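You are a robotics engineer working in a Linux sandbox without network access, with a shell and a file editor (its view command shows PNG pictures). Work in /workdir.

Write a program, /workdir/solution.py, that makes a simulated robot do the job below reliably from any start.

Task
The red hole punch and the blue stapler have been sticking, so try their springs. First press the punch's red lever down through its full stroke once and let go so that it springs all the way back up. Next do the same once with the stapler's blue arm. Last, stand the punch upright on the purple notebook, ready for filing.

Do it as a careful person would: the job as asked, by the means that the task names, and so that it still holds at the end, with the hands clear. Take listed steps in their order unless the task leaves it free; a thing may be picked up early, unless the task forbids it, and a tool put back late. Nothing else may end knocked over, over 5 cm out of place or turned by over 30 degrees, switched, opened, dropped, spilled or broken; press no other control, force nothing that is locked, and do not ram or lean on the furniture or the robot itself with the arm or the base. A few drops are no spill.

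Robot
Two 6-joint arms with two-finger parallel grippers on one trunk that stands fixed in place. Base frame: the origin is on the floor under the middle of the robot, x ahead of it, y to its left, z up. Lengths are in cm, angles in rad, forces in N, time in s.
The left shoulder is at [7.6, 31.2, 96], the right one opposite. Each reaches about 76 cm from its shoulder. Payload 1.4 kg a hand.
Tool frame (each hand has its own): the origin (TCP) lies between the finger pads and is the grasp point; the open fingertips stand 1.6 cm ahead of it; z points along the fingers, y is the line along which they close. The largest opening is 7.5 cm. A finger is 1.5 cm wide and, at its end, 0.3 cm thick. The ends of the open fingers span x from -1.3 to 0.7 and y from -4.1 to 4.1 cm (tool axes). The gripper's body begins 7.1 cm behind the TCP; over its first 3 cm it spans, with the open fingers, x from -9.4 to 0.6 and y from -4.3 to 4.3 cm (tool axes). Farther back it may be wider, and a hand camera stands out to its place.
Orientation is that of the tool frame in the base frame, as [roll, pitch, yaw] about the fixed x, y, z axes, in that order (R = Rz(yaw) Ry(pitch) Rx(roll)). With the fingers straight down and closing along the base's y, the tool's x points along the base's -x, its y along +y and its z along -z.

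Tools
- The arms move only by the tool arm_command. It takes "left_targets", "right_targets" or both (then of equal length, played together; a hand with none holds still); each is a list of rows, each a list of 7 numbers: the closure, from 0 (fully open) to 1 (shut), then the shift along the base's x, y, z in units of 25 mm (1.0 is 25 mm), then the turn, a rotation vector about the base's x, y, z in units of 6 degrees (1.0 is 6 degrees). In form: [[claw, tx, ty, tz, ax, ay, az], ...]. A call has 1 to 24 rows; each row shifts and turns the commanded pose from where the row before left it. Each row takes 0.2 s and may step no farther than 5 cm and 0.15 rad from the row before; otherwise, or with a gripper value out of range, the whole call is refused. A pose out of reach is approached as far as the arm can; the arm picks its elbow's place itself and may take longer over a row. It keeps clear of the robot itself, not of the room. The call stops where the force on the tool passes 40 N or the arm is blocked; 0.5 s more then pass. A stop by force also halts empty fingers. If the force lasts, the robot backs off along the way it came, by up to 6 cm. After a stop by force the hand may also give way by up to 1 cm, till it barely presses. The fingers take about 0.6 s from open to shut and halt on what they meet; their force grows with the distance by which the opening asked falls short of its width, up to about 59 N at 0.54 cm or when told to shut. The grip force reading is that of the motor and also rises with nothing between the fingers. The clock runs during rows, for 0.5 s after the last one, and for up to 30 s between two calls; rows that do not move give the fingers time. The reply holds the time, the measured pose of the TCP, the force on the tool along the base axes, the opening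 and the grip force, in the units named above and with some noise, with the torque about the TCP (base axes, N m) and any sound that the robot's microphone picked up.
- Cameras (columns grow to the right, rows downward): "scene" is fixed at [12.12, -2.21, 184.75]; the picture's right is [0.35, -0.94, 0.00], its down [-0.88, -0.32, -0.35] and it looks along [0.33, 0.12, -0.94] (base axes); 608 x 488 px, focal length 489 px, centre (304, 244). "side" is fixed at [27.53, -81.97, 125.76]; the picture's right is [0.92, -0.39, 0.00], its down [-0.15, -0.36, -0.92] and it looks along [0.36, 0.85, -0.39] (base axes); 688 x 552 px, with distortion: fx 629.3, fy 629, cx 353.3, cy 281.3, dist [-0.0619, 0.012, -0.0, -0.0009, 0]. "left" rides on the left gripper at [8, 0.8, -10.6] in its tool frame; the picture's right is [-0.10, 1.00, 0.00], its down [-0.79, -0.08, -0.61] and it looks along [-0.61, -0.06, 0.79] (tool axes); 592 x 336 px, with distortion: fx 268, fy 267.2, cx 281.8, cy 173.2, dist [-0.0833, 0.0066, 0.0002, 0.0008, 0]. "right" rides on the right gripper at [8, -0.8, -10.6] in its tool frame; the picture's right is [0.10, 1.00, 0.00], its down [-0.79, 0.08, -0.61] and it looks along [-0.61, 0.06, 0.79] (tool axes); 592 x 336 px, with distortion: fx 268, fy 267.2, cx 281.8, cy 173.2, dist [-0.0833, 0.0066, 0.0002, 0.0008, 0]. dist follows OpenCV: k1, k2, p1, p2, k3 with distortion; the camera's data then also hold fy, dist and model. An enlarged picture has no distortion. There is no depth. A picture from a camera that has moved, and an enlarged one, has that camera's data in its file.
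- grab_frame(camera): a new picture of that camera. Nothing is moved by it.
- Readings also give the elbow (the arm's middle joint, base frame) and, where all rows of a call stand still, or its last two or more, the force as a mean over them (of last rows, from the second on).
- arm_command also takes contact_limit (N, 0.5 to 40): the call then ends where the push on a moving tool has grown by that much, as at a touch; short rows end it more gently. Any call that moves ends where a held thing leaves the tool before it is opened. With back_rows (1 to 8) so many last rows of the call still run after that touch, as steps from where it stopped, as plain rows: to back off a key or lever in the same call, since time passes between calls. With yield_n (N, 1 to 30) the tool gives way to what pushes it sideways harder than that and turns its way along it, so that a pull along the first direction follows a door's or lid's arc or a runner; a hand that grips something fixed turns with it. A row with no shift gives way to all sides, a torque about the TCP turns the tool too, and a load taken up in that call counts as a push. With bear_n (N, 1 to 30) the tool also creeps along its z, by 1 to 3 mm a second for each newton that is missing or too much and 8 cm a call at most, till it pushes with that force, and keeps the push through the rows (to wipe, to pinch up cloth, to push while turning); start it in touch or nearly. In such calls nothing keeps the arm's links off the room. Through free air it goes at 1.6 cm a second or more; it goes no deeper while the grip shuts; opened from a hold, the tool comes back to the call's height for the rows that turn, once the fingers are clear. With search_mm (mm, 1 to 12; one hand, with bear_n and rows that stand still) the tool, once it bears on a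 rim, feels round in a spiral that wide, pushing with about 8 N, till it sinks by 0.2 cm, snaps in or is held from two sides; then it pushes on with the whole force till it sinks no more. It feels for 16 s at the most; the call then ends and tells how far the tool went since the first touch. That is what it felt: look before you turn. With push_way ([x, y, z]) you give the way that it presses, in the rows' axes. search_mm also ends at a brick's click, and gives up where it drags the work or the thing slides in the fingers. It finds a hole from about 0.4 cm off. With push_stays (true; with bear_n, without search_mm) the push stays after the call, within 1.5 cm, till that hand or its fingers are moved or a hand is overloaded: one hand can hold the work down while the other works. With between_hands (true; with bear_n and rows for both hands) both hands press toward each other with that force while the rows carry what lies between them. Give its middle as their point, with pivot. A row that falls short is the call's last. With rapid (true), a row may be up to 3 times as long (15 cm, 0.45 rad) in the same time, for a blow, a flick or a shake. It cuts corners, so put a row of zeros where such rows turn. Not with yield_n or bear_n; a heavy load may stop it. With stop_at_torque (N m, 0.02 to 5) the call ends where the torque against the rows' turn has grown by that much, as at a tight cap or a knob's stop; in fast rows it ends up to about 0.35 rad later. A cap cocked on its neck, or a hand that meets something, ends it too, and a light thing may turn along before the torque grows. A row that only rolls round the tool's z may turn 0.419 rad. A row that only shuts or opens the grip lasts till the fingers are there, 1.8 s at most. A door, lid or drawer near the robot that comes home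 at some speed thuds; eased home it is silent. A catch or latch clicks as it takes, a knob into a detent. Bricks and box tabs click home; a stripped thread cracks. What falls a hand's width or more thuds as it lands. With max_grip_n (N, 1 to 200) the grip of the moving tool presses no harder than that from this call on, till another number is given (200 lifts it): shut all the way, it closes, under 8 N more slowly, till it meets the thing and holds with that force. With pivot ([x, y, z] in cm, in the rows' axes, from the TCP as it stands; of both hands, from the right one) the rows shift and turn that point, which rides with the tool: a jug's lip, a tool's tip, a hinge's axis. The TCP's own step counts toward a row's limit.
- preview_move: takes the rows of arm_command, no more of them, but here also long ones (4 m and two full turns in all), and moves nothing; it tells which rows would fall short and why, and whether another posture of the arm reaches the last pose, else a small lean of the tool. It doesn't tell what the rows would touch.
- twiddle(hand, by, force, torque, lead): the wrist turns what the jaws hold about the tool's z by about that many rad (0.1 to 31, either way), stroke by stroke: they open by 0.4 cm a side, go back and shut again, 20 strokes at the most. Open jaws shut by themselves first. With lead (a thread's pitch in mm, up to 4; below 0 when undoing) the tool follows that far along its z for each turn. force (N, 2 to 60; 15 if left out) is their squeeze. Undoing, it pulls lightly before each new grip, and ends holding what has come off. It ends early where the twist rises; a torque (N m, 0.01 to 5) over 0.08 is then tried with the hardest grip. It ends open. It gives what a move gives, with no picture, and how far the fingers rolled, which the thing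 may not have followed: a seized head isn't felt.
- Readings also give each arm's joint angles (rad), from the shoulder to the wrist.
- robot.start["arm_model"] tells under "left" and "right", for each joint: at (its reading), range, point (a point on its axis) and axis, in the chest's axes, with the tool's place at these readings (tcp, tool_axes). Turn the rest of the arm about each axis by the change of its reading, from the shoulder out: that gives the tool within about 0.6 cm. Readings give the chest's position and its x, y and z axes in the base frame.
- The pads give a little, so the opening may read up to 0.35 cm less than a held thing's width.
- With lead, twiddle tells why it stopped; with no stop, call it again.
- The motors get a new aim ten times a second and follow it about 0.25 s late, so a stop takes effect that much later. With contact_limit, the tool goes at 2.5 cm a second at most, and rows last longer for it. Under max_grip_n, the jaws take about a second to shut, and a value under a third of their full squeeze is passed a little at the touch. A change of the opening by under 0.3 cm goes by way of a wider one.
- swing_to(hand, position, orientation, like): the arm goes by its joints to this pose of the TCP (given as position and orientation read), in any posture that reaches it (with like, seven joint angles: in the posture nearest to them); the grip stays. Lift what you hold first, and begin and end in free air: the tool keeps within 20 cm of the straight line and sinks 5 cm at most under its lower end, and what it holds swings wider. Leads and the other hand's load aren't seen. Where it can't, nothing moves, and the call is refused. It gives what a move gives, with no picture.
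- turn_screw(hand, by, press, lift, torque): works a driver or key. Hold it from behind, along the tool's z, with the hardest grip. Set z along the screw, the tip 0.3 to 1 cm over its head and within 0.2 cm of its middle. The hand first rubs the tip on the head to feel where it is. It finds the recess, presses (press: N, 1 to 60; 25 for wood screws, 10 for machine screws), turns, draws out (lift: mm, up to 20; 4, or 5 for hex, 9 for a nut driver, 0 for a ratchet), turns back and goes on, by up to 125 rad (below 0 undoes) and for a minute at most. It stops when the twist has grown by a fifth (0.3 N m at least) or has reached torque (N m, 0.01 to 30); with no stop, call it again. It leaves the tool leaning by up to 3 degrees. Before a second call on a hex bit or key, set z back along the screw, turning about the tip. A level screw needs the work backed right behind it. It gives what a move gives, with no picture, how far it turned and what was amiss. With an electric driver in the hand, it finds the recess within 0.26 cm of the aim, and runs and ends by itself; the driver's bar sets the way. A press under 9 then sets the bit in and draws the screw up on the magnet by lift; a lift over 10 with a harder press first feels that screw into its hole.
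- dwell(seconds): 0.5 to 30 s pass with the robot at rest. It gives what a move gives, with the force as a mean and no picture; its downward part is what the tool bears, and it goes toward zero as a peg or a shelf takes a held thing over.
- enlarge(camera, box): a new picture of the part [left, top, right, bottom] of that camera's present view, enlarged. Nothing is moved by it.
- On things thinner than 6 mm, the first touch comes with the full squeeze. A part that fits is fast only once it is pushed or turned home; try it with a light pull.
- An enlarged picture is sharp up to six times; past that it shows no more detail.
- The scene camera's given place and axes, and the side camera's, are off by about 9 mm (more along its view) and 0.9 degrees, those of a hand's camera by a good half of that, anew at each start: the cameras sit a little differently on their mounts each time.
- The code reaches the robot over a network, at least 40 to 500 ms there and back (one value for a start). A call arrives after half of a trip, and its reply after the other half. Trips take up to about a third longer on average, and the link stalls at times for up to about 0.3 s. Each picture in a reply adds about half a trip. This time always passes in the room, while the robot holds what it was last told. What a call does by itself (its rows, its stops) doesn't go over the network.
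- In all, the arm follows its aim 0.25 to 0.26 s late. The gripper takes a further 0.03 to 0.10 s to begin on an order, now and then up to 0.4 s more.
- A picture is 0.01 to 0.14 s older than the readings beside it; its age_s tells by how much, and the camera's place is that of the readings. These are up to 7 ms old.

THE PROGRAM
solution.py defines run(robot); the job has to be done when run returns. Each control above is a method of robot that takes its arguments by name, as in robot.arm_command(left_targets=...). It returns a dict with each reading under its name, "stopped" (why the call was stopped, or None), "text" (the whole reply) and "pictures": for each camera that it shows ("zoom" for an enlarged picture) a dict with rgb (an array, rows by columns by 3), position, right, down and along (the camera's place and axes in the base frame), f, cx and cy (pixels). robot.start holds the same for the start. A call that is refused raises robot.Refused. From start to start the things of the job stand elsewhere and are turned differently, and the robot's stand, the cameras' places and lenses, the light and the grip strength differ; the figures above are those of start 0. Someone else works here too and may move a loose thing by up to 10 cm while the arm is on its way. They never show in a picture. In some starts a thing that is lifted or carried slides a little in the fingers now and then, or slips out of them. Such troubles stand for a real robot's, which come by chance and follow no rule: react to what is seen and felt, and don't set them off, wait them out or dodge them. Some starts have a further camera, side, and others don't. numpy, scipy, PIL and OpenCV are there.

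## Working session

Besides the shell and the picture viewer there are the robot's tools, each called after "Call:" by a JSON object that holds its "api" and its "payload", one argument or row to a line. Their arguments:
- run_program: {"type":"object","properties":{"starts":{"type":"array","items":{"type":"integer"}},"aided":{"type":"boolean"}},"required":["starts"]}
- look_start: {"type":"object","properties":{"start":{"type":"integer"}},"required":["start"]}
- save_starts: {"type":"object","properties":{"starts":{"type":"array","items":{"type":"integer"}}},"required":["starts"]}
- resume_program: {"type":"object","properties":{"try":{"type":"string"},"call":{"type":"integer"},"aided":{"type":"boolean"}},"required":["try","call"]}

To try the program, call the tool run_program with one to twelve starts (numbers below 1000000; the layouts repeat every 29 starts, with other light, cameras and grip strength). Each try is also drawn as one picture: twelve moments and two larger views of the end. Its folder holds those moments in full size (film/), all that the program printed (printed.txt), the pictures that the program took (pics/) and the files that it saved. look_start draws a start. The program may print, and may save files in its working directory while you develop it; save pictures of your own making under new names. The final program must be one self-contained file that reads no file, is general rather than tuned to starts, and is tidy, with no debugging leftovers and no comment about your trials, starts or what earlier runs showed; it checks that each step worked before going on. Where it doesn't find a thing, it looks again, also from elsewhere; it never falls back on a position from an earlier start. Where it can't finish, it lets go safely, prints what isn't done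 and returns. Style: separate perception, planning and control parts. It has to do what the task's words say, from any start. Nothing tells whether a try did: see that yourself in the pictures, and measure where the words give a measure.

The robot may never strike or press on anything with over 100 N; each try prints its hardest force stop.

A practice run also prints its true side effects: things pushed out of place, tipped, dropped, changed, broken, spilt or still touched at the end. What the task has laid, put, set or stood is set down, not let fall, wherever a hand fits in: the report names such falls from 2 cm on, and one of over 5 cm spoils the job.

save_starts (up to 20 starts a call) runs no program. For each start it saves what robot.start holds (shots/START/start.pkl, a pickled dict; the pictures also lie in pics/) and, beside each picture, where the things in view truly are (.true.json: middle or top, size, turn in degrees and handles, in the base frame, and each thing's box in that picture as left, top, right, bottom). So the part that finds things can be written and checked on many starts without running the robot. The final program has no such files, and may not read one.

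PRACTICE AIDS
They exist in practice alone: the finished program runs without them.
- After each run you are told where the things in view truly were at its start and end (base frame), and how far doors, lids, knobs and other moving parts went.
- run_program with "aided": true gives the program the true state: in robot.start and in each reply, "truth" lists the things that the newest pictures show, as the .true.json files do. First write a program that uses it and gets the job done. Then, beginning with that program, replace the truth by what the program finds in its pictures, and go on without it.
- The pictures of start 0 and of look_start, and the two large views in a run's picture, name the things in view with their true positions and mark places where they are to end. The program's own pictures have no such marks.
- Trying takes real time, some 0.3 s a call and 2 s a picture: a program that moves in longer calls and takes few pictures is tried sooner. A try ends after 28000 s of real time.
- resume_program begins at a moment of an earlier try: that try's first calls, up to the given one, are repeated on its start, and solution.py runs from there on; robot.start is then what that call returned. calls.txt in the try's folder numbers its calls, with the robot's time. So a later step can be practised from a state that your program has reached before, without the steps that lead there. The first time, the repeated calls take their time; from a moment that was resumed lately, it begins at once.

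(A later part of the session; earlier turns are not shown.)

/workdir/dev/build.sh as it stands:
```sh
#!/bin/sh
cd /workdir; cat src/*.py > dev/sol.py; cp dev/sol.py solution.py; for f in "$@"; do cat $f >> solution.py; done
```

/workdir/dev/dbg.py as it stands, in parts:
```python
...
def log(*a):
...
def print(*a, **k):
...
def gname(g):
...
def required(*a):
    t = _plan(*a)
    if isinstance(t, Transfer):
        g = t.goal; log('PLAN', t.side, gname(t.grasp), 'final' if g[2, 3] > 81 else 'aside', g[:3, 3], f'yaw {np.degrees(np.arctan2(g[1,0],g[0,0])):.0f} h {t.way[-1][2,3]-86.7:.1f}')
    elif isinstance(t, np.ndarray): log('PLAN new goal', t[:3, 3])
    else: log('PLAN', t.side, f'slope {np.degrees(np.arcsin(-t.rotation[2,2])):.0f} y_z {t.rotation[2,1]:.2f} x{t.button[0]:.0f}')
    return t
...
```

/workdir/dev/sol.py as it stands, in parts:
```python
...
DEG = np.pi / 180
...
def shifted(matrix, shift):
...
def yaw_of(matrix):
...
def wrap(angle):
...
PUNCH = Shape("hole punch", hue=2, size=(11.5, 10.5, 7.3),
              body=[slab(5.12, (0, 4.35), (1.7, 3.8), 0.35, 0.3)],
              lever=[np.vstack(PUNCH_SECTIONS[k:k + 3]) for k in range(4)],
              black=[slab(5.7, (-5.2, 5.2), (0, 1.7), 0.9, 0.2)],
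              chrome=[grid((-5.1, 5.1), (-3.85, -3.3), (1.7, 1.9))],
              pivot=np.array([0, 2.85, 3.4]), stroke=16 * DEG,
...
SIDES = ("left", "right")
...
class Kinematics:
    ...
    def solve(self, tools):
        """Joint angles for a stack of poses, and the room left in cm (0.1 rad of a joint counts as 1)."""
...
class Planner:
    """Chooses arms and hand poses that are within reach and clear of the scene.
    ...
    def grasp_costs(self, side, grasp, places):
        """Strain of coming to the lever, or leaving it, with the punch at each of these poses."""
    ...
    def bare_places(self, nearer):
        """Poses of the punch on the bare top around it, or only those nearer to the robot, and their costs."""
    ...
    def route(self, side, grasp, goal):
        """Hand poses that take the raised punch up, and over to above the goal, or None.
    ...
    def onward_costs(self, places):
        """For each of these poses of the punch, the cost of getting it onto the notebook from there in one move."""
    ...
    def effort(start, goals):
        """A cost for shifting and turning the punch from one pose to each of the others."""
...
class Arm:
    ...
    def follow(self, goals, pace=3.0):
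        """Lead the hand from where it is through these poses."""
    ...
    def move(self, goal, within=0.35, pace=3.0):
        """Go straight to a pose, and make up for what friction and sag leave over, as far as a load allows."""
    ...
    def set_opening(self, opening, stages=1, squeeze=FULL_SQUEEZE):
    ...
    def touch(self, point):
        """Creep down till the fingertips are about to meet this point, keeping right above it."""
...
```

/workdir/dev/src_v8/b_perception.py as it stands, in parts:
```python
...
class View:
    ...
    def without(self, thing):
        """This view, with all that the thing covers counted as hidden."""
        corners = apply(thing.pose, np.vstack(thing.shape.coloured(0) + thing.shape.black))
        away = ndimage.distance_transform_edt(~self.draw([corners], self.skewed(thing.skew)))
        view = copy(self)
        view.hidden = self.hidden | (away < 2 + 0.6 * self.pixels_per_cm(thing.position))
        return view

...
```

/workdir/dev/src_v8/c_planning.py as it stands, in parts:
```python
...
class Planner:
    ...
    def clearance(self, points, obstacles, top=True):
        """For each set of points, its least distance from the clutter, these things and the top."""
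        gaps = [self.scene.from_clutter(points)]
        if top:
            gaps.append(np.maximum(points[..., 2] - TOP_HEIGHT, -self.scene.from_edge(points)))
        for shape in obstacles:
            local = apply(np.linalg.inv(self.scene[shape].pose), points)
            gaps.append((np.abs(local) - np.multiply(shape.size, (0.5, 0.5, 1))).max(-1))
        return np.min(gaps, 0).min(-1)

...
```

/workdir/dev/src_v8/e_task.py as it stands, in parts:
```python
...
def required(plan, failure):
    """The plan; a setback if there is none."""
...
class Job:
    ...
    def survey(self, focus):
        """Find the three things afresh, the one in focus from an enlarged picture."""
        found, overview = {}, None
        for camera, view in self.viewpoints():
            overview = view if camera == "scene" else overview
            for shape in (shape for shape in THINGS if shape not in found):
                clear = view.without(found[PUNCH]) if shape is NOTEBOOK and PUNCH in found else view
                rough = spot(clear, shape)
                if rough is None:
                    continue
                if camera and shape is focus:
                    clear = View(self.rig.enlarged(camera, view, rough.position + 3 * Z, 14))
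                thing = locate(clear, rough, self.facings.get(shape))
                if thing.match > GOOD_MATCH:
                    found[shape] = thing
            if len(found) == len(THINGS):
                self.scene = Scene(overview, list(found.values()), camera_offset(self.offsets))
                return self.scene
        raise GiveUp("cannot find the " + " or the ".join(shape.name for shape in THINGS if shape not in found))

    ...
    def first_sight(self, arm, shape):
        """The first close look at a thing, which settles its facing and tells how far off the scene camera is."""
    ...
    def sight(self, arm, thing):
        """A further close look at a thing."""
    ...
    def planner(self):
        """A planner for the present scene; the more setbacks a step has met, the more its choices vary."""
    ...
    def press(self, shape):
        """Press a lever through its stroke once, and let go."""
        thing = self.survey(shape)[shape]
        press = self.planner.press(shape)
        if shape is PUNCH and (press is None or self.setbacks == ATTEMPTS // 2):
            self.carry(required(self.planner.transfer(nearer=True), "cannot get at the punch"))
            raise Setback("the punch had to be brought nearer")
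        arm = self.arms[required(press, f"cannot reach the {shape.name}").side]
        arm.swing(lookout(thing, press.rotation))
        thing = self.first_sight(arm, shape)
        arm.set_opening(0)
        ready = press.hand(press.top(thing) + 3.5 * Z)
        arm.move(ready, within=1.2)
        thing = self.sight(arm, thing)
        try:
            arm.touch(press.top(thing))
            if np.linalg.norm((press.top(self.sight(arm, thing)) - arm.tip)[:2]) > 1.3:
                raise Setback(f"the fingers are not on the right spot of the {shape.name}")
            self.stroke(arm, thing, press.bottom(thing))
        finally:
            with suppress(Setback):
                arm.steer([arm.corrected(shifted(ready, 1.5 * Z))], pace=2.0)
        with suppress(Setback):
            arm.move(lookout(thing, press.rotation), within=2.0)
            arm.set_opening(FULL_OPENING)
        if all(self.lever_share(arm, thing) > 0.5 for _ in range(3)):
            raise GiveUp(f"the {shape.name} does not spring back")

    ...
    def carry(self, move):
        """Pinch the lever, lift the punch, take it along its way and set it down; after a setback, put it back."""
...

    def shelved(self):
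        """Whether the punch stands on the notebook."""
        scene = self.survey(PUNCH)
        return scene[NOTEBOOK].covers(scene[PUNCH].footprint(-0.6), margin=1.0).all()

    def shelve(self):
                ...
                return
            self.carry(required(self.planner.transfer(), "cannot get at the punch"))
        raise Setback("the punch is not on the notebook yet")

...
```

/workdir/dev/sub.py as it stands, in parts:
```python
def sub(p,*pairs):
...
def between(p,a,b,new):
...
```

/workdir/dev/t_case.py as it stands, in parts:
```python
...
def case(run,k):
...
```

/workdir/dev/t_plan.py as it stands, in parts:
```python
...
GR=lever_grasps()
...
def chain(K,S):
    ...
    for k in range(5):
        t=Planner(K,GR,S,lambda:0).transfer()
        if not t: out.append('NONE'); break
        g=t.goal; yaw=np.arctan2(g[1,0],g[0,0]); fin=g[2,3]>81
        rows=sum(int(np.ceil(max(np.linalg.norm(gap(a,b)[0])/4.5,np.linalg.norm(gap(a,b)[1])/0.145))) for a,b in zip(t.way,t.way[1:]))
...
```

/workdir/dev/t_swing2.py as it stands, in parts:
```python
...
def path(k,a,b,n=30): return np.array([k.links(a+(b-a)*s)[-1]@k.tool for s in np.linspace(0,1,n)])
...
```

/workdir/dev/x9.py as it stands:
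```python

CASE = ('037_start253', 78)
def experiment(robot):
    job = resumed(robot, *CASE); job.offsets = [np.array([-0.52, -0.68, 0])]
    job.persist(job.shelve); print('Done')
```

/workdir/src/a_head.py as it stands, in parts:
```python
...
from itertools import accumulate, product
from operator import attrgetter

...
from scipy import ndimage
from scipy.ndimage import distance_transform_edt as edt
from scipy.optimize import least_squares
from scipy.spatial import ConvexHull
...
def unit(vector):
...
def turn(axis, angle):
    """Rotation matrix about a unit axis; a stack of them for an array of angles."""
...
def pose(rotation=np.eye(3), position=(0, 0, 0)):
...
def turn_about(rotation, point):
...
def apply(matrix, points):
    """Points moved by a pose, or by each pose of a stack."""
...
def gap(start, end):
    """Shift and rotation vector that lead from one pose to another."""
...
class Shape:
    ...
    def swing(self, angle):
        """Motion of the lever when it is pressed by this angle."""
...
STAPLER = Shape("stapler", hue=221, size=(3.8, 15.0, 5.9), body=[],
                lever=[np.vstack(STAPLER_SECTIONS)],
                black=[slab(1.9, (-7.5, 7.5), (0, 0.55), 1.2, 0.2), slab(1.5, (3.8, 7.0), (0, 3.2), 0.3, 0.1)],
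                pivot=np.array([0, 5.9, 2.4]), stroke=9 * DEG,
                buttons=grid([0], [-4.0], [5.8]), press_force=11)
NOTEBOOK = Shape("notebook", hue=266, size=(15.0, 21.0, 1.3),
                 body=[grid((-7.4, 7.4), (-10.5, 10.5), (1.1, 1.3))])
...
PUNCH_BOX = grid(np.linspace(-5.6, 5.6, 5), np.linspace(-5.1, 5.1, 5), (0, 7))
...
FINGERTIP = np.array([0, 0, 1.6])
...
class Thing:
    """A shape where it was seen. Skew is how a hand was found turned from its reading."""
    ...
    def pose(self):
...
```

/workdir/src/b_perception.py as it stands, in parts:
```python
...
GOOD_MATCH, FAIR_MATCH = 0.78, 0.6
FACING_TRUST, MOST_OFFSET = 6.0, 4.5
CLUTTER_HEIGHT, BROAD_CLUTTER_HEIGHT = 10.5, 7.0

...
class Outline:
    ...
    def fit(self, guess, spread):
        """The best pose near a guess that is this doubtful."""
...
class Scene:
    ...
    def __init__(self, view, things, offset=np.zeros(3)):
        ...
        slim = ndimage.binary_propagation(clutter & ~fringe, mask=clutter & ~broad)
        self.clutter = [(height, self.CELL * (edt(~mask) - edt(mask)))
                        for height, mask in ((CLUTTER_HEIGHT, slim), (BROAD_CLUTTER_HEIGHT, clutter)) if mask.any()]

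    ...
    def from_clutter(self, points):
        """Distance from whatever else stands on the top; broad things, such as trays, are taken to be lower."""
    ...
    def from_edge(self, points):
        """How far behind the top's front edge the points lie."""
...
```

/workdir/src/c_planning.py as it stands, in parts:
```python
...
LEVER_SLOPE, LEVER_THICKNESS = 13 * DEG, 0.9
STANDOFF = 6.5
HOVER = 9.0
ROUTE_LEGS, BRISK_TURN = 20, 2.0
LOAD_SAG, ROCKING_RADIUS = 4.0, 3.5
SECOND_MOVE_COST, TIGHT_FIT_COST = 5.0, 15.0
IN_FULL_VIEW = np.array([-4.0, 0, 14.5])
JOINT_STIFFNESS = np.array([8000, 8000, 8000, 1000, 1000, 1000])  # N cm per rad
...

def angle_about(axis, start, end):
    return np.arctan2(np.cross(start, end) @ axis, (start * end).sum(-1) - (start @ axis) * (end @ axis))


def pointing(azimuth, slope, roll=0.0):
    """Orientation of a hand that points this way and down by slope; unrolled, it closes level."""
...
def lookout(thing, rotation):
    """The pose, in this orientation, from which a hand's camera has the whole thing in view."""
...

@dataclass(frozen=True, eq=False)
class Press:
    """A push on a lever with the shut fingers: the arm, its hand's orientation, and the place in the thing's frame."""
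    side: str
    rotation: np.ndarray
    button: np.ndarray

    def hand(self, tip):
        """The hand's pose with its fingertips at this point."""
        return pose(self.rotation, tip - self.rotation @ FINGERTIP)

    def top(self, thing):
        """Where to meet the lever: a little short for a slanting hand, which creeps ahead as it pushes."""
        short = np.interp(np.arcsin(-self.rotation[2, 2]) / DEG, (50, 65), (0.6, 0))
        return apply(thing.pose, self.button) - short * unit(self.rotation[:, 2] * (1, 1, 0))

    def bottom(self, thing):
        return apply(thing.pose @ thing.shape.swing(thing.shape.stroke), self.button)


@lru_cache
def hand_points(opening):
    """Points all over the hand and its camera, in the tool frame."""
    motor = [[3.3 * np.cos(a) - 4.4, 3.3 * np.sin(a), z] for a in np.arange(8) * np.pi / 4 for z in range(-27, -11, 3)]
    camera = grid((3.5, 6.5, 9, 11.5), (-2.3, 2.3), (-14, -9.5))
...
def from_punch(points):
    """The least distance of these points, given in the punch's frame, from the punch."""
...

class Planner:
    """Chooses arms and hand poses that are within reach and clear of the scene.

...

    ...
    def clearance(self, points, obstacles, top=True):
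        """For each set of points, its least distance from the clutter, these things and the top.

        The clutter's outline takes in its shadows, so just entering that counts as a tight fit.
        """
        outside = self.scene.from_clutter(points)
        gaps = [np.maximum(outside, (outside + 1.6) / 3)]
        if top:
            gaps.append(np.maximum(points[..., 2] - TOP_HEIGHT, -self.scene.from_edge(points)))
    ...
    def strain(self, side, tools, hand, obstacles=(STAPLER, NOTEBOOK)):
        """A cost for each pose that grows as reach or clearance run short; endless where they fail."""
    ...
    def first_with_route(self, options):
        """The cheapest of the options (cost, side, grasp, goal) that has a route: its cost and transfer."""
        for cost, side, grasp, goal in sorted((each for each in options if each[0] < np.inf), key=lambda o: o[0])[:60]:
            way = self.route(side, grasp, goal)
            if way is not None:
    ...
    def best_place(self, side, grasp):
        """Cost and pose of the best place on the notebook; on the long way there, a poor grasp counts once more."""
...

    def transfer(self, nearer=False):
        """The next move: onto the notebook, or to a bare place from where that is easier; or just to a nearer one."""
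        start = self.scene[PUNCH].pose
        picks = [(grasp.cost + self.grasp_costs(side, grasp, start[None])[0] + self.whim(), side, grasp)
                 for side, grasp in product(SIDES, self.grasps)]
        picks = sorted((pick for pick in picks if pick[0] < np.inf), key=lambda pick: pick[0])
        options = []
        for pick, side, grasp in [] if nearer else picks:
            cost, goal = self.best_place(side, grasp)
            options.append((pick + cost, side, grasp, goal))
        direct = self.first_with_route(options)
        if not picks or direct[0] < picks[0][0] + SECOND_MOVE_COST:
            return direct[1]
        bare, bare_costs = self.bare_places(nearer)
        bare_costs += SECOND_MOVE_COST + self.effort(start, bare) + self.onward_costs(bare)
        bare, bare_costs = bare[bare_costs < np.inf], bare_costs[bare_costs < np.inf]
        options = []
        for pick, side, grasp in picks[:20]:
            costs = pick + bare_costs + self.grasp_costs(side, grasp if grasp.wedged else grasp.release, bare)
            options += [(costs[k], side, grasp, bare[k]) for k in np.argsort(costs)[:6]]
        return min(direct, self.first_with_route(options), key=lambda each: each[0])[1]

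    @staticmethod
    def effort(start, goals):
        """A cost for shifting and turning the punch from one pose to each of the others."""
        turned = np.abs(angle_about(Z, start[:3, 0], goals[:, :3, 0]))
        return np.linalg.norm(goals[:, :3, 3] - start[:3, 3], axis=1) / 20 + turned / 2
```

```bash
cd /workdir && cat dev/lg.sh; grep -v "^FIT" runs/039_start253/log.txt | cut -c1-200 | head -50
```

```text
#!/bin/sh
# lg.sh RUN FROM TO : log lines between two call numbers
awk -v a=$2 -v b=$3 '{n=($1 ~ /^[0-9]+$/)?$1:(($1=="FIT"||$1=="SURVEY")?$2:n); if(n>=a && n<=b) print}' /workdir/runs/$1/log.txt | sed -E 's/ +/ /g; s/\[ /[/g; s/ \]/]/g; s/mount \[[^]]*\] //; s/-0\.0 -0\.0//' | cut -c1-${4:-170}
  79 l swing -> [ 22.12  52.29 102.9 ] F [1.9 2.4 1.3] w 7.49 sl75 P[56.6, 30.5, 81.9] y160 t0 -0.0 -0.0 
  80 r swing -> [ 22.02 -52.14 102.96] F [ 0.2 -0.2 -0.6] w 7.49 sl75 P[56.6, 30.5, 81.9] y160 t0 -0.0 -0.0 
SURVEY 82 hole punch [56.89 30.51 80.  ] y159 m0.98; stapler [59.31 10.   80.  ] y-90 m0.97; notebook [ 55.44 -24.15  80.  ] y88 m0.99; off [-0.52 -0.68  0.  ] front [ 0.01 47.16]
PLAN left d121/m55/n1.75 final [ 53.94 -24.1   81.3 ] yaw 100 h 16.2
  83 l swing -> [ 48.55  30.18 103.83] F [ 6.2 -0.7  1.7] w 7.49 sl26 P[56.6, 30.5, 81.9] y160 t0 -0.0 -0.0 
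  84 l swing -> [49.23 30.11 95.95] F [ 0.3 -1.4  3. ] w 7.49 sl35 P[56.6, 30.5, 81.9] y160 t0 -0.0 -0.0 
  86 l [0. 0. 0.] -> [49.22 30.07 95.92] F [-0.2 -0.2  1.8] w 7.49 sl35 P[56.6, 30.5, 81.9] y160 t0 -0.0 -0.0 
  87 l [ 2.18  1.5  -5.91] -> [50.92 31.4  89.27] F [-1.3 -0.8  1.1] w 7.49 sl39 P[56.6, 30.5, 81.9] y160 t0 -0.0 -0.0 
  88 l [0.48 0.17 0.74] -> [51.63 31.58 90.08] F [-1.3 -1.1 -1.6] w 7.49 sl39 P[56.6, 30.5, 81.9] y160 t0 -0.0 -0.0 
  90 l [ 1.65  1.42 -1.99] -> [53.05 32.97 88.16] F [-7.2  0.2  0.8] w 7.49 sl39 P[56.6, 30.5, 81.9] y160 t0 -0.0 -0.0 
  92 l [ 2.96  1.49 -2.26] -> [56.12 34.48 86.01] F [-4.4 -1.1  1.5] w 7.49 sl38 P[56.6, 30.5, 81.9] y160 t0 -0.0 -0.0 
  93 l [0. 0. 0.] -> [58.2  34.22 88.24] F [-2.7 -0.3  1.4] w 2.42 sl33 P[57.9, 30.0, 83.9] y160 t22 (far_down -3 side 22) 3.2 -0.0 
  94 l [ 1.9  -0.96 10.38] -> [56.78 33.4  92.88] F [-0.8  0.4 -6.3] w 0.94 sl43 P[55.1, 31.2, 86.6] y-159 t54 (far_down 25 side 49) -0.0 -0.0 
  95 l [0. 0. 0.] -> [56.76 33.49 92.94] F [ 1.7  0.2 -5. ] w 0.9 sl43 P[55.0, 31.4, 86.6] y-159 t54 (far_down 27 side 49) -0.0 -0.0 
  96 l [-1.93  1.78  9.05] -> [ 56.4   35.39 105.64] F [ 0.4 -0.7 -0.1] w 0.0 sl-9 P[51.5, 22.4, 83.7] y162 t153 (far_down 153 side 0) -0.0 -0.0 : the held thing left the tool; the commanded pose is n
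  97 l [0. 0. 0.] -> [ 56.41  35.37 105.64] F [-0.3 -0.3  0.1] w 7.49 sl-9 P[51.5, 22.4, 83.7] y162 t153 (far_down 153 side 0) -0.0 -0.0 
  98 l [-0.01  0.02 -0.3 ] -> [ 56.39  35.37 105.72] F [0.8 0.  1.2] w 7.49 sl-9 P[51.5, 22.4, 83.7] y162 t153 (far_down 153 side 0) -0.0 -0.0 
  99 l [-6.32 -1.02  3.25] -> [ 50.37  34.49 108.68] F [ 3.3 -0.7 -2. ] w 7.49 sl-9 P[51.5, 22.4, 83.7] y162 t153 (far_down 153 side 0) -0.0 -0.0 
>>> Trying again: the left arm stopped: stopped in row 8 (left hand): the held thing left the tool; the commanded pose is now the measured one
  100 l swing -> [ 46.92  33.77 116.96] F [ 1.4  0.  -1.8] w 7.49 sl-21 P[51.5, 22.4, 83.7] y162 t153 (far_down 153 side 0) -0.0 -0.0 
  101 l swing -> [ 21.98  51.88 102.9 ] F [-1.6 -2.5 -3.6] w 7.49 sl75 P[51.5, 22.4, 83.7] y162 t153 (far_down 153 side 0) -0.0 -0.0 
  105 l swing -> [ 14.06  59.76 102.96] F [ 1.  -1.8  0.5] w 7.49 sl75 P[51.5, 22.4, 83.7] y162 t153 (far_down 153 side 0) -0.0 -0.0 
  106 r swing -> [ 14.02 -59.83 102.97] F [ 1.7 -1.3  1. ] w 7.49 sl75 P[51.5, 22.4, 83.7] y162 t153 (far_down 153 side 0) -0.0 -0.0 
  110 l swing -> [ 34.36  18.65 108.17] F [ 3.4 -0.6  3.6] w 7.49 sl54 P[51.5, 22.4, 83.7] y162 t153 (far_down 153 side 0) -0.0 -0.0 
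  111 l swing -> [ 35.9   18.   102.25] F [-3.4  1.  -2.8] w 7.49 sl65 P[51.5, 22.4, 83.7] y162 t153 (far_down 153 side 0) -0.0 -0.0 
  113 l swing -> [ 34.17  18.77 108.36] F [ 1.6 -0.4  2.5] w 7.49 sl53 P[51.5, 22.4, 83.7] y162 t153 (far_down 153 side 0) -0.0 -0.0 
  114 l swing -> [ 21.92  52.01 102.96] F [-2.1 -4.1 -3.9] w 7.49 sl75 P[51.5, 22.4, 83.7] y162 t153 (far_down 153 side 0) -0.0 -0.0 
  115 r swing -> [ 34.42 -18.72 108.15] F [-0.8  1.5 -0.7] w 7.49 sl54 P[51.5, 22.4, 83.7] y162 t153 (far_down 153 side 0) -0.0 -0.0 
  116 r swing -> [ 35.93 -17.9  102.36] F [-1.3 -1.8 -1. ] w 7.49 sl65 P[51.5, 22.4, 83.7] y162 t153 (far_down 153 side 0) -0.0 -0.0 
  118 r swing -> [ 34.22 -18.77 108.41] F [-1.1 -0.7 -2. ] w 7.49 sl53 P[51.5, 22.4, 83.7] y162 t153 (far_down 153 side 0) -0.0 -0.0 
  119 r swing -> [ 22.01 -51.95 102.97] F [-3.5  5.2 -4.7] w 7.49 sl75 P[51.5, 22.4, 83.7] y162 t153 (far_down 153 side 0) -0.0 -0.0 
SURVEY 119 stapler [59.4  10.06 80.  ] y-90 m0.97; notebook [ 55.53 -24.09  80.  ] y88 m0.99; hole punch [37.59  6.47 80.  ] y-32 m0.92; off [-0.43 -0.63  0.  ] front [-0.03 34.21]
PLAN right d-29/m0/n2.2 final [ 55.53 -24.09  81.3 ] yaw -80 h 16.1
  120 r swing -> [29.08  2.49 97.07] F [0.9 2.4 1.2] w 7.49 sl11 P[51.5, 22.4, 83.7] y162 t153 (far_down 153 side 0) -0.0 -0.0 
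  122 r [0. 0. 0.] -> [29.09  2.46 96.98] F [0.1 0.5 1.8] w 4.21 sl11 P[51.5, 22.4, 83.7] y162 t153 (far_down 153 side 0) -0.0 -0.0 
  123 r [-0.65  3.37 -9.25] -> [28.88  4.33 91.66] F [-0.2 -2.5  4.3] w 4.21 sl2 P[51.5, 22.4, 83.7] y162 t153 (far_down 153 side 0) -0.0 -0.0 
  124 r [-0.44  1.5  -3.93] -> [28.86  4.49 91.55] F [ 0.2 -2.3  2.3] w 4.21 sl2 P[51.5, 22.4, 83.7] y162 t153 (far_down 153 side 0) -0.0 -0.0 
  125 r [-0.42  1.34 -3.82] -> [28.84  4.66 91.41] F [ 0.2 -1.6  1.8] w 4.21 sl2 P[51.5, 22.4, 83.7] y162 t153 (far_down 153 side 0) -0.0 -0.0 
  126 r [-0.4   1.17 -3.68] -> [28.8   4.82 91.25] F [ 0.  -1.4  1.3] w 4.21 sl2 P[51.5, 22.4, 83.7] y162 t153 (far_down 153 side 0) -0.0 -0.0 
  127 r [-0.36  1.01 -3.52] -> [28.75  5.01 91.1 ] F [ 0.8 -2.1  2.1] w 4.21 sl2 P[51.5, 22.4, 83.7] y162 t153 (far_down 153 side 0) -0.0 -0.0 
  128 r [-0.31  0.82 -3.37] -> [28.79  5.08 91.2 ] F [ 0.  -2.6  2.4] w 4.21 sl2 P[51.5, 22.4, 83.7] y162 t153 (far_down 153 side 0) -0.0 -0.0 
>>> Trying again: the right hand did not get where it was sent
  129 r [ 0.    0.   27.27] -> [ 28.85   5.4  117.69] F [ 0.7 -0.8 -3.3] w 4.21 sl3 P[51.5, 22.4, 83.7] y162 t153 (far_down 153 side 0) -0.0 -0.0 
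  130 r swing -> [ 21.9  -51.98 102.9 ] F [-2.   3.5 -4.4] w 4.21 sl75 P[51.5, 22.4, 83.7] y162 t153 (far_down 153 side 0) -0.0 -0.0 
  131 r [0. 0. 0.] -> [ 21.92 -51.96 102.95] F [ 0.2 -0.1  0.2] w 7.49 sl75 P[51.5, 22.4, 83.7] y162 t153 (far_down 153 side 0) -0.0 -0.0 
  135 l swing -> [ 14.04  59.84 103.05] F [-0.6 -3.6 -2.8] w 7.49 sl75 P[51.5, 22.4, 83.7] y162 t153 (far_down 153 side 0) -0.0 -0.0 
  136 r swing -> [ 14.02 -59.92 103.  ] F [-1.6  6.4 -4.6] w 7.49 sl75 P[51.5, 22.4, 83.7] y162 t153 (far_down 153 side 0) -0.0 -0.0 
  140 l swing -> [ 34.42  18.62 108.16] F [ 1.3  1.  -0.7] w 7.49 sl54 P[51.5, 22.4, 83.7] y162 t153 (far_down 153 side 0) -0.0 -0.0 
  141 l swing -> [ 35.99  17.96 102.33] F [-1.5  1.5 -1. ] w 7.49 sl65 P[51.5, 22.4, 83.7] y162 t153 (far_down 153 side 0) -0.0 -0.0 
  143 l swing -> [ 34.19  18.74 108.42] F [-1.2  0.8 -1.7] w 7.49 sl53 P[51.5, 22.4, 83.7] y162 t153 (far_down 153 side 0) -0.0 -0.0 
```

View /workdir/runs/039_start253/film.png

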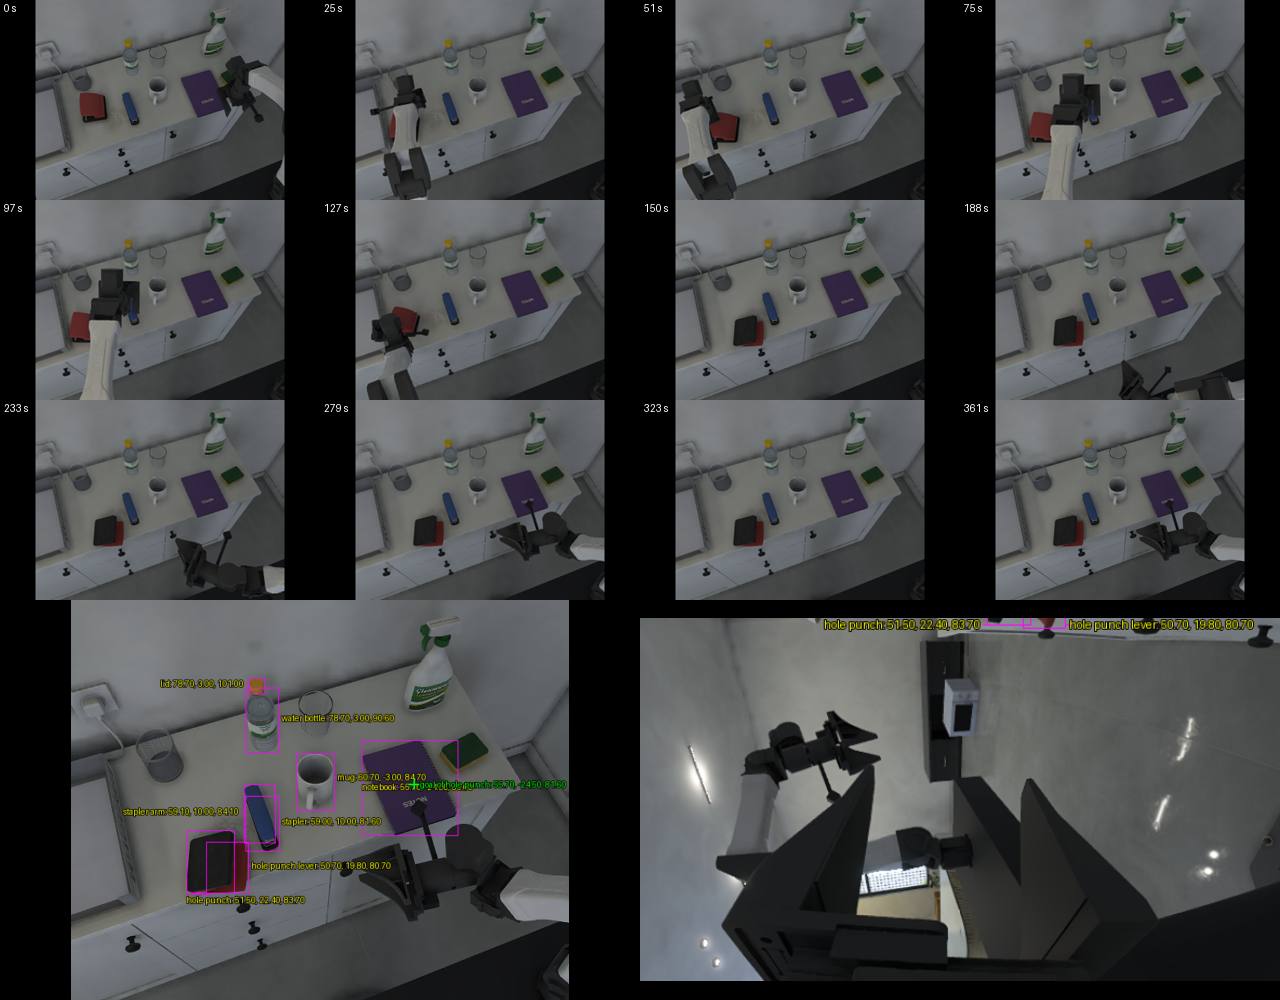

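```bash
cd /workdir && cat dev/mc2.txt dev/mc2b.txt | grep -o "[lr] d[-0-9]*/m[0-9]*/[un][0-9.]* ->\(NB\|\[\)" | sed -E 's/^[lr] //; s/d-/d/; s/\/[un]/ /' | sort | uniq -c | sort -k2,2V; echo; echo "executed:"; grep -h "^PLAN [lr].* d" runs/02[5-9]_*/log.txt runs/03*/log.txt | awk '{print $3, $4}' | sed -E 's/d-/d/; s/\/[un]/ /' | sort | uniq -c | sort -k2,2V
```

```text
     24 d0/m0 2.2 ->NB
      1 d0/m10 2.2 ->[
      4 d0/m10 2.2 ->NB
      1 d0/m20 2.2 ->NB
      1 d0/m20 2.2 ->[
     36 d15/m0 2.2 ->NB
      6 d15/m10 2.2 ->[
      8 d15/m10 2.2 ->NB
     66 d29/m0 2.2 ->NB
     20 d29/m10 2.2 ->NB
      2 d29/m35 2.2 ->NB
     35 d44/m0 2.2 ->NB
     30 d44/m10 2.2 ->NB
      7 d44/m20 2.2 ->NB
      2 d44/m35 2.2 ->NB
      3 d44/m45 2.2 ->NB
     10 d59/m0 2.2 ->NB
     16 d59/m10 2.2 ->NB
      4 d59/m20 2.2 ->NB
      1 d59/m45 2.2 ->NB
      3 d75/m35 2.2 ->NB
      1 d75/m45 2.2 ->NB
      1 d90/m35 1.75 ->NB
     14 d90/m35 2.2 ->[
     17 d90/m35 2.2 ->NB
      1 d90/m45 2.2 ->NB
      1 d90/m45 2.2 ->[
      4 d90/m55 1.75 ->[
      1 d105/m35 2.2 ->NB
      2 d105/m35 2.2 ->[
      1 d105/m45 1.3 ->[
      1 d105/m45 2.2 ->NB
      1 d105/m45 2.2 ->[
      1 d121/m35 1.3 ->[
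      1 d121/m55 1.3 ->[
      1 d121/m55 1.75 ->[
      2 d136/m35 1.3 ->[
      2 d136/m45 1.3 ->[
      1 d136/m55 2.2 ->[

executed:
      2 d0/m0 2.2 final
      6 d0/m0  final
      4 d15/m0  final
      9 d15/m0 2.2 final
      6 d15/m10 2.2 final
      8 d29/m0 2.2 final
      1 d29/m10 2.2 final
      3 d29/m10  final
      2 d44/m0  final
      2 d44/m0 2.2 aside
      5 d44/m0 2.2 final
      5 d44/m10  final
      5 d44/m10 2.2 final
      1 d59/m0 2.2 final
      4 d59/m10 2.2 final
      8 d59/m10  final
      1 d75/m35  final
      1 d90/m35  final
      4 d90/m35 2.2 final
      7 d90/m35 2.2 aside
      1 d90/m45  final
      1 d90/m45 1.3 final
      1 d90/m55 1.75 final
      3 d90/m55 1.75 aside
      1 d105/m35 2.2 aside
      1 d105/m45 2.2 aside
      1 d105/m55 1.75 final
      2 d105/m55 1.75 aside
      1 d121/m55 1.75 final
```

```bash
cd /workdir && sh dev/build.sh; python3 - <<'EOF'
import sys; sys.path.insert(0,'dev')
from t_why3 import *
K,S=case('037_start253',3)
P=Planner(K,GR,S,lambda:0); start=S[PUNCH].pose
picks=[(g.cost+P.grasp_costs(sd,g,start[None])[0],sd,g) for sd,g in product(SIDES,GR)]
bare,bc=P.bare_places(False); bc=bc+5+P.effort(start,bare)+P.onward_costs(bare); print(len(bare),np.isfinite(bc).sum())
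for c,sd,g in sorted((p for p in picks if p[0]<np.inf),key=lambda p:p[0]):
    costs=c+bc+P.grasp_costs(sd,g,bare); ks=np.argsort(costs)[:6]
    print(f'{c:.1f}',sd,gname(g),[(round(costs[k],1),bare[k][:2,3].round().tolist(),round(wrap(yaw_of(bare[k])+np.pi/2)/DEG),P.route(sd,g,bare[k]) is not None) for k in ks[:3]])
    print('   raised room',K[sd].solve(start[None]@g.raised)[1],[K[sd].solve(shifted(start@g.raised,h*Z)[None])[1].round(1) for h in (4,8,12,14)])
EOF
```

```text
684 684
27.4 left d44/m55/n1.3 [(np.float64(35.3), [63.0, 22.0], -45, False), (np.float64(35.4), [55.0, 24.0], -45, False), (np.float64(35.4), [61.0, 22.0], -45, False)]
   raised room [1.2] [array([-0.6]), array([-2.7]), array([-4.9]), array([-6.1])]
29.5 left d121/m55/n1.75 [(np.float64(44.5), [55.0, 20.0], -105, True), (np.float64(46.0), [55.0, 22.0], -105, True), (np.float64(46.2), [55.0, 28.0], -90, True)]
   raised room [9.5] [array([9.5]), array([9.5]), array([9.5]), array([8.8])]
30.2 left d136/m35/n1.3 [(np.float64(47.0), [55.0, 20.0], -105, True), (np.float64(48.3), [55.0, 22.0], -135, True), (np.float64(48.4), [55.0, 22.0], -105, True)]
   raised room [6.9] [array([7.6]), array([8.4]), array([9.3]), array([9.3])]
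30.3 left d121/m55/n1.3 [(np.float64(44.9), [55.0, 20.0], -105, True), (np.float64(46.3), [55.0, 22.0], -105, True), (np.float64(46.9), [55.0, 24.0], -105, True)]
   raised room [9.5] [array([9.5]), array([9.5]), array([9.5]), array([8.9])]
30.3 left d136/m45/n1.75 [(np.float64(47.8), [55.0, 22.0], -135, True), (np.float64(48.9), [55.0, 24.0], -105, True), (np.float64(48.9), [53.0, 22.0], -135, True)]
   raised room [8.6] [array([8.6]), array([8.6]), array([8.6]), array([8.6])]
30.5 left d136/m55/n2.2 [(np.float64(48.5), [55.0, 22.0], -135, True), (np.float64(48.8), [55.0, 24.0], -105, True), (np.float64(48.9), [55.0, 22.0], -150, True)]
   raised room [7.8] [array([7.8]), array([7.8]), array([7.8]), array([7.8])]
31.1 left d136/m45/n1.3 [(np.float64(47.5), [55.0, 20.0], -105, True), (np.float64(48.4), [55.0, 22.0], -135, True), (np.float64(49.0), [55.0, 22.0], -105, True)]
   raised room [8.5] [array([8.5]), array([8.5]), array([8.5]), array([8.5])]
31.3 left d136/m55/n1.75 [(np.float64(48.9), [55.0, 22.0], -135, True), (np.float64(49.5), [55.0, 24.0], -105, True), (np.float64(49.7), [55.0, 22.0], -150, True)]
   raised room [7.7] [array([7.7]), array([7.7]), array([7.7]), array([7.7])]
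32.2 left d136/m55/n1.3 [(np.float64(49.5), [55.0, 22.0], -135, True), (np.float64(50.3), [55.0, 24.0], -105, True), (np.float64(50.6), [55.0, 22.0], -150, True)]
   raised room [7.7] [array([7.7]), array([7.7]), array([7.7]), array([7.7])]
```

```bash
cd /workdir && python3 - <<'EOF'
import sys; sys.path.insert(0,'dev')
from sub import *
sub('src/b_perception.py',
('''        self.clutter = [(height, self.CELL * (edt(~mask) - edt(mask)))
''','''        self.clutter = [(height, self.CELL * edt(~mask))
'''))
s=open('src/b_perception.py').read().replace('edt(','ndimage.distance_transform_edt('); open('src/b_perception.py','w').write(s)
sub('src/a_head.py',('from scipy.ndimage import distance_transform_edt as edt\n',''),('from operator import attrgetter','from operator import attrgetter, itemgetter'))
sub('src/c_planning.py',
('''        """For each set of points, its least distance from the clutter, these things and the top.

        The clutter's outline takes in its shadows, so just entering that counts as a tight fit.
        """
        outside = self.scene.from_clutter(points)
        gaps = [np.maximum(outside, (outside + 1.6) / 3)]
''','''        """For each set of points, its least distance from the clutter, these things and the top."""
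        gaps = [self.scene.from_clutter(points)]
'''),
('''LOAD_SAG, ROCKING_RADIUS = 4.0, 3.5
SECOND_MOVE_COST, TIGHT_FIT_COST = 5.0, 15.0
''','''LOAD_SAG, ROCKING_RADIUS, FRICTION_RADIUS = 4.0, 3.5, 6.0
SECOND_MOVE_COST, SHOVE_COST, TIGHT_FIT_COST = 5.0, 12.0, 15.0
'''),
('''class Planner:
''','''@dataclass(frozen=True, eq=False)
class Shove:
    """A push on the side of the punch's base with the shut fingers, in the punch's frame."""
    side: str
    touch: np.ndarray
    shift: np.ndarray

    def backed(self, distance):
        return shifted(self.touch, -distance * unit(self.touch[:3, 2] * (1, 1, 0)) + distance / 4 * Z)

    @property
    def end(self):
        return shifted(self.touch, self.shift)


def shoved(point, shift):
    """Where the punch slides to, in its own frame, when this point of it is pushed along; its middle swings behind."""
    aim, arm = angle_about(Z, shift, -point), np.linalg.norm(point[:2])
    growth = np.exp(np.linalg.norm(shift) * arm / (arm ** 2 + FRICTION_RADIUS ** 2))
    return shifted(turn_about(turn(Z, 2 * np.arctan(growth * np.tan(aim / 2)) - aim), point), shift)


class Planner:
'''),
('''        for cost, side, grasp, goal in sorted((each for each in options if each[0] < np.inf), key=lambda o: o[0])[:60]:
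''','''        for cost, side, grasp, goal in affordable(options)[:60]:
'''),
('''def angle_about(axis''','''def affordable(options):
    """Of these options, each led by its cost, the possible ones, the cheapest first."""
    return sorted((option for option in options if option[0] < np.inf), key=itemgetter(0))


def angle_about(axis'''))
between('src/c_planning.py','    def transfer(self, nearer=False):','    @staticmethod\n    def effort','''    def transfer(self, nearer=False):
        """Cost and plan of a lift onto the notebook, to a bare place from where that is easier, or just nearer."""
        start = self.scene[PUNCH].pose
        picks = affordable((grasp.cost + self.grasp_costs(side, grasp, start[None])[0] + self.whim(), side, grasp)
                           for side, grasp in product(SIDES, self.grasps))
        options = []
        for pick, side, grasp in [] if nearer else picks:
            cost, goal = self.best_place(side, grasp)
            options.append((pick + cost, side, grasp, goal))
        direct = self.first_with_route(options)
        if not picks or direct[0] < picks[0][0] + SECOND_MOVE_COST:
            return direct
        bare, bare_costs = self.bare_places(nearer)
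        bare_costs += SECOND_MOVE_COST + self.effort(start, bare) + self.onward_costs(bare)
        bare, bare_costs = bare[bare_costs < np.inf], bare_costs[bare_costs < np.inf]
        options = []
        for pick, side, grasp in picks[:20]:
            costs = pick + bare_costs + self.grasp_costs(side, grasp if grasp.wedged else grasp.release, bare)
            options += [(costs[k], side, grasp, bare[k]) for k in np.argsort(costs)[:6]]
        return min(direct, self.first_with_route(options), key=itemgetter(0))

    def shove_cost(self, shove, goal):
        """Strain of a shove that takes the punch to this pose; only the fingertips may meet it."""
        punch, hand = self.scene[PUNCH], hand_points(0)
        hand = hand[hand[:, 2] < 0]
        if min(from_punch(apply(tool, hand)) for tool in (shove.touch, np.linalg.solve(goal, shove.end))) < 0.3:
            return np.inf
        tools = punch.pose @ [shove.backed(SHOVE_STANDOFF), shove.touch, shove.end]
        return self.strain(shove.side, np.array([lookout(punch, tools[0, :3, :3]), *tools]), hand).max()

    def shove(self):
        """Cost and plan of a push that slides the punch to where it is easier to pick up."""
        start, pushes = self.scene[PUNCH].pose, []
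        for inward, along, veer, length in product((X, Y, -X, -Y), (-4, 0, 4), (-25, 0, 25), (4, 7)):
            point = SHOVE_HEIGHT * Z - inward * PUNCH.size / 2 + along * np.cross(Z, inward)
            pushes.append((point, length * turn(Z, veer * DEG) @ inward))
        goals = np.array([shoved(*push) for push in pushes])
        places = start @ goals
        free = (self.clearance(apply(places, PUNCH_BOX), (STAPLER, NOTEBOOK), top=False) > 1.5)
        free &= self.scene.from_edge(places[:, :3, 3]) > 6
        costs = np.where(free, SHOVE_COST + self.effort(start, places) + self.onward_costs(places), np.inf)
        options = []
        for cost, goal, (point, shift) in affordable(zip(costs, goals, pushes)):
            for side, veer, slope, roll in product(SIDES, (0, -35, 35), (30, 50), (0, -90, 90)):
                rotation = pointing(np.arctan2(shift[1], shift[0]) + veer * DEG, slope * DEG, roll * DEG)
                shove = Shove(side, pose(rotation, point - rotation @ FINGERTIP), shift)
                options.append((cost + abs(veer) / 35 + self.shove_cost(shove, goal) + self.whim(), shove))
        return min(affordable(options), key=itemgetter(0), default=(np.inf, None))

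    def next_move(self):
        """A transfer of the punch, or a shove where all transfers are awkward; None if there is neither."""
        best = self.transfer()
        return (best if best[0] < SHOVE_COST else min(best, self.shove(), key=itemgetter(0)))[1]

''')
sub('src/c_planning.py',('STANDOFF = 6.5\n','STANDOFF = 6.5\nSHOVE_HEIGHT, SHOVE_STANDOFF = 1.0, 3.0\n'))
sub('src/e_task.py',
('''self.planner.transfer(nearer=True), "cannot''','''self.planner.transfer(nearer=True)[1], "cannot'''),
('''            self.carry(required(self.planner.transfer(), "cannot get at the punch"))
''','''            move = required(self.planner.next_move(), "cannot get at the punch")
            (self.shove if isinstance(move, Shove) else self.carry)(move)
'''),
('''    def shelved(self):''','''    def shove(self, move):
        """Slide the punch over the top with the shut fingers, and draw them back."""
        arm, punch = self.arms[move.side], self.scene[PUNCH]
        arm.swing(lookout(punch, (punch.pose @ move.touch)[:3, :3]))
        punch = self.first_sight(arm, PUNCH)
        arm.set_opening(0)
        arm.move(shifted(punch.pose @ move.backed(SHOVE_STANDOFF), 2 * Z), within=0.8)
        place = self.sight(arm, punch).pose
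        try:
            arm.move(place @ move.backed(1.0), pace=1.5)
            arm.follow(place @ [move.touch, move.end], pace=1.0)
        finally:
            self.facings.pop(PUNCH, None)
            arm.follow([shifted(arm.pose, gap(place @ move.touch, place @ move.backed(STANDOFF))[0])], pace=1.5)

    def shelved(self):'''),
('''                if thing.match > GOOD_MATCH:
                    found[shape] = thing
''','''                if thing.match > GOOD_MATCH and np.linalg.norm(thing.skew) < MOST_SKEW:
                    found[shape] = thing
'''))
sub('src/b_perception.py',('FACING_TRUST, MOST_OFFSET = 6.0, 4.5\n','FACING_TRUST, MOST_OFFSET, MOST_SKEW = 6.0, 4.5, 12 * DEG\n'))
sub('dev/t_plan.py',('''        t=Planner(K,GR,S,lambda:0).transfer()
        if not t: out.append('NONE'); break
''','''        t=Planner(K,GR,S,lambda:0).next_move()
        if not t: out.append('NONE'); break
        if isinstance(t,Shove):
            g=S[PUNCH].pose@shoved(apply(t.touch,FINGERTIP),t.shift); R=(S[PUNCH].pose@t.touch)[:3,:3]
            out.append(f"{t.side[0]} SHOVE {apply(t.touch,FINGERTIP)[:2]} {t.shift[:2]} sl{np.degrees(np.arcsin(-R[2,2])):.0f} r{R[2,1]:.1f} ->{g[:2,3]} b{wrap(yaw_of(g)+np.pi/2)/DEG:.0f}")
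            S.things[PUNCH]=Thing(PUNCH,g[:3,3]-S.offset,yaw_of(g)); continue
'''))
sub('dev/dbg.py',('''    elif isinstance(t, np.ndarray): log('PLAN new''','''    elif isinstance(t, Shove):
        g = shoved(apply(t.touch, FINGERTIP), t.shift); log('PLAN', t.side, 'SHOVE at', apply(t.touch, FINGERTIP), 'by', t.shift, f'slope {np.degrees(np.arcsin(-t.touch[2,2])):.0f} y_z {t.touch[2,1]:.1f} expect', g[:2, 3], f'{yaw_of(g)/DEG:.0f}')
    elif isinstance(t, np.ndarray): log('PLAN new'''))
EOF
sh dev/build.sh; time python3 - <<'EOF'
import sys; sys.path.insert(0,'dev')
from t_why3 import *
K,S=case('037_start253',3)
t0=time.time(); print(chain(K,S),time.time()-t0)
EOF
python3 dev/t_plan.py 2 12 21 7 9
```

```text
l SHOVE [5.8 4. ] [-6.3  3. ] sl50 r0.0 ->[59.6 28.8] b-79 | l d59/m10/u2.2 ->NB b-90 h16 8.259590864181519
396
2 l55/-35/x0 l55/0/x0 [66.7 22.7] b-133: l d105/m45/n2.2 ->[58.7 18.7] b-90 h11 | l d44/m0/n2.2 ->NB b-80 h16 1.2s 16.3s
12 l75/0/x0 l65/0/x0 [51.4 24.4] b-102: l d90/m35/n2.2 ->NB b-90 h16 0.1s 8.5s
21 l55/0/x0 l65/0/x0 [64.8 25. ] b-99: l d90/m35/u2.2 ->[54.8 23. ] b-60 h8 | l d29/m0/n2.2 ->NB b-80 h16 0.6s 17.8s
7 l60/30/x0 l55/0/x0 [69.2 24.6] b-25: l d15/m10/u2.2 ->[59.2 16.6] b0 h13 | r d15/m0/n2.2 ->NB b-10 h16 1.1s 9.1s
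9 l65/0/x0 l60/0/x0 [60.9 27. ] b31: l d-15/m0/n2.2 ->NB b0 h16 0.3s 3.2s
real	0m11.674s
user	0m10.666s
sys	0m0.959s
```

```bash
cd /workdir && sh dev/build.sh dev/dbg.py dev/res.py dev/x9.py
```

```text
(no output)
```

Call:
{"api": "resume_program", "payload": {
  "try": "037_start253",
  "call": 78,
  "aided": true
}}

```text
start 253: the program ran to its end; ended at 264 s after 91 calls; force stops 0; side effects: none; picture: runs/040_start253/film.png
truly, at the start (base frame, cm): hole punch lever middle [65.0, 26.0, 85.8], turned to -0.0 degrees (shut 0.0, open 16.0); stapler arm middle [59.1, 10.0, 84.1], turned to -0.0 degrees (shut 0.0, open 9.0); hole punch middle [64.8, 25.0, 81.9], turned 170.0 degrees; notebook middle [55.7, -24.5, 80.6], turned 89.0 degrees; sponge middle [58.7, -40.0, 81.6]; mug middle [60.7, -3.0, 84.7], turned 150.0 degrees; spray bottle middle [76.7, -38.0, 93.5], turned -90.0 degrees; spray bottle trigger middle [76.7, -34.3, 102.5], turned to -0.0 degrees (shut 0.0, open 20.0); tumbler middle [78.7, -10.0, 84.6], turned 0.0 degrees
truly, at the end (base frame, cm): hole punch lever middle [55.3, -22.9, 87.1], turned to -0.0 degrees (shut 0.0, open 16.0); stapler arm middle [59.1, 10.0, 84.1], turned to -0.0 degrees (shut 0.0, open 9.0); hole punch middle [55.3, -24.0, 83.2], turned 179.0 degrees; notebook middle [55.7, -24.5, 80.6], turned 89.0 degrees; sponge middle [58.7, -40.0, 81.6]
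truly, parts that move: hole punch lever turns from 0 (shut) to 16 (open) degrees: -0 at the start, -0 to 0.9 on the way, -0 at the end; stapler arm turns from 0 (shut) to 9 (open) degrees: -0 at the start, -0 to -0 on the way, -0 at the end; spray bottle trigger turns from 0 (shut) to 20 (open) degrees: -0 at the start, -0 to -0 on the way, -0 at the end; top sideboard drawer slides from 0 (shut) to 308 (open) mm: 0 at the start, 0 to 0 on the way, 0 at the end; middle sideboard drawer slides from 0 (shut) to 308 (open) mm: 0 at the start, 0 to 0 on the way, 0 at the end
Done
```

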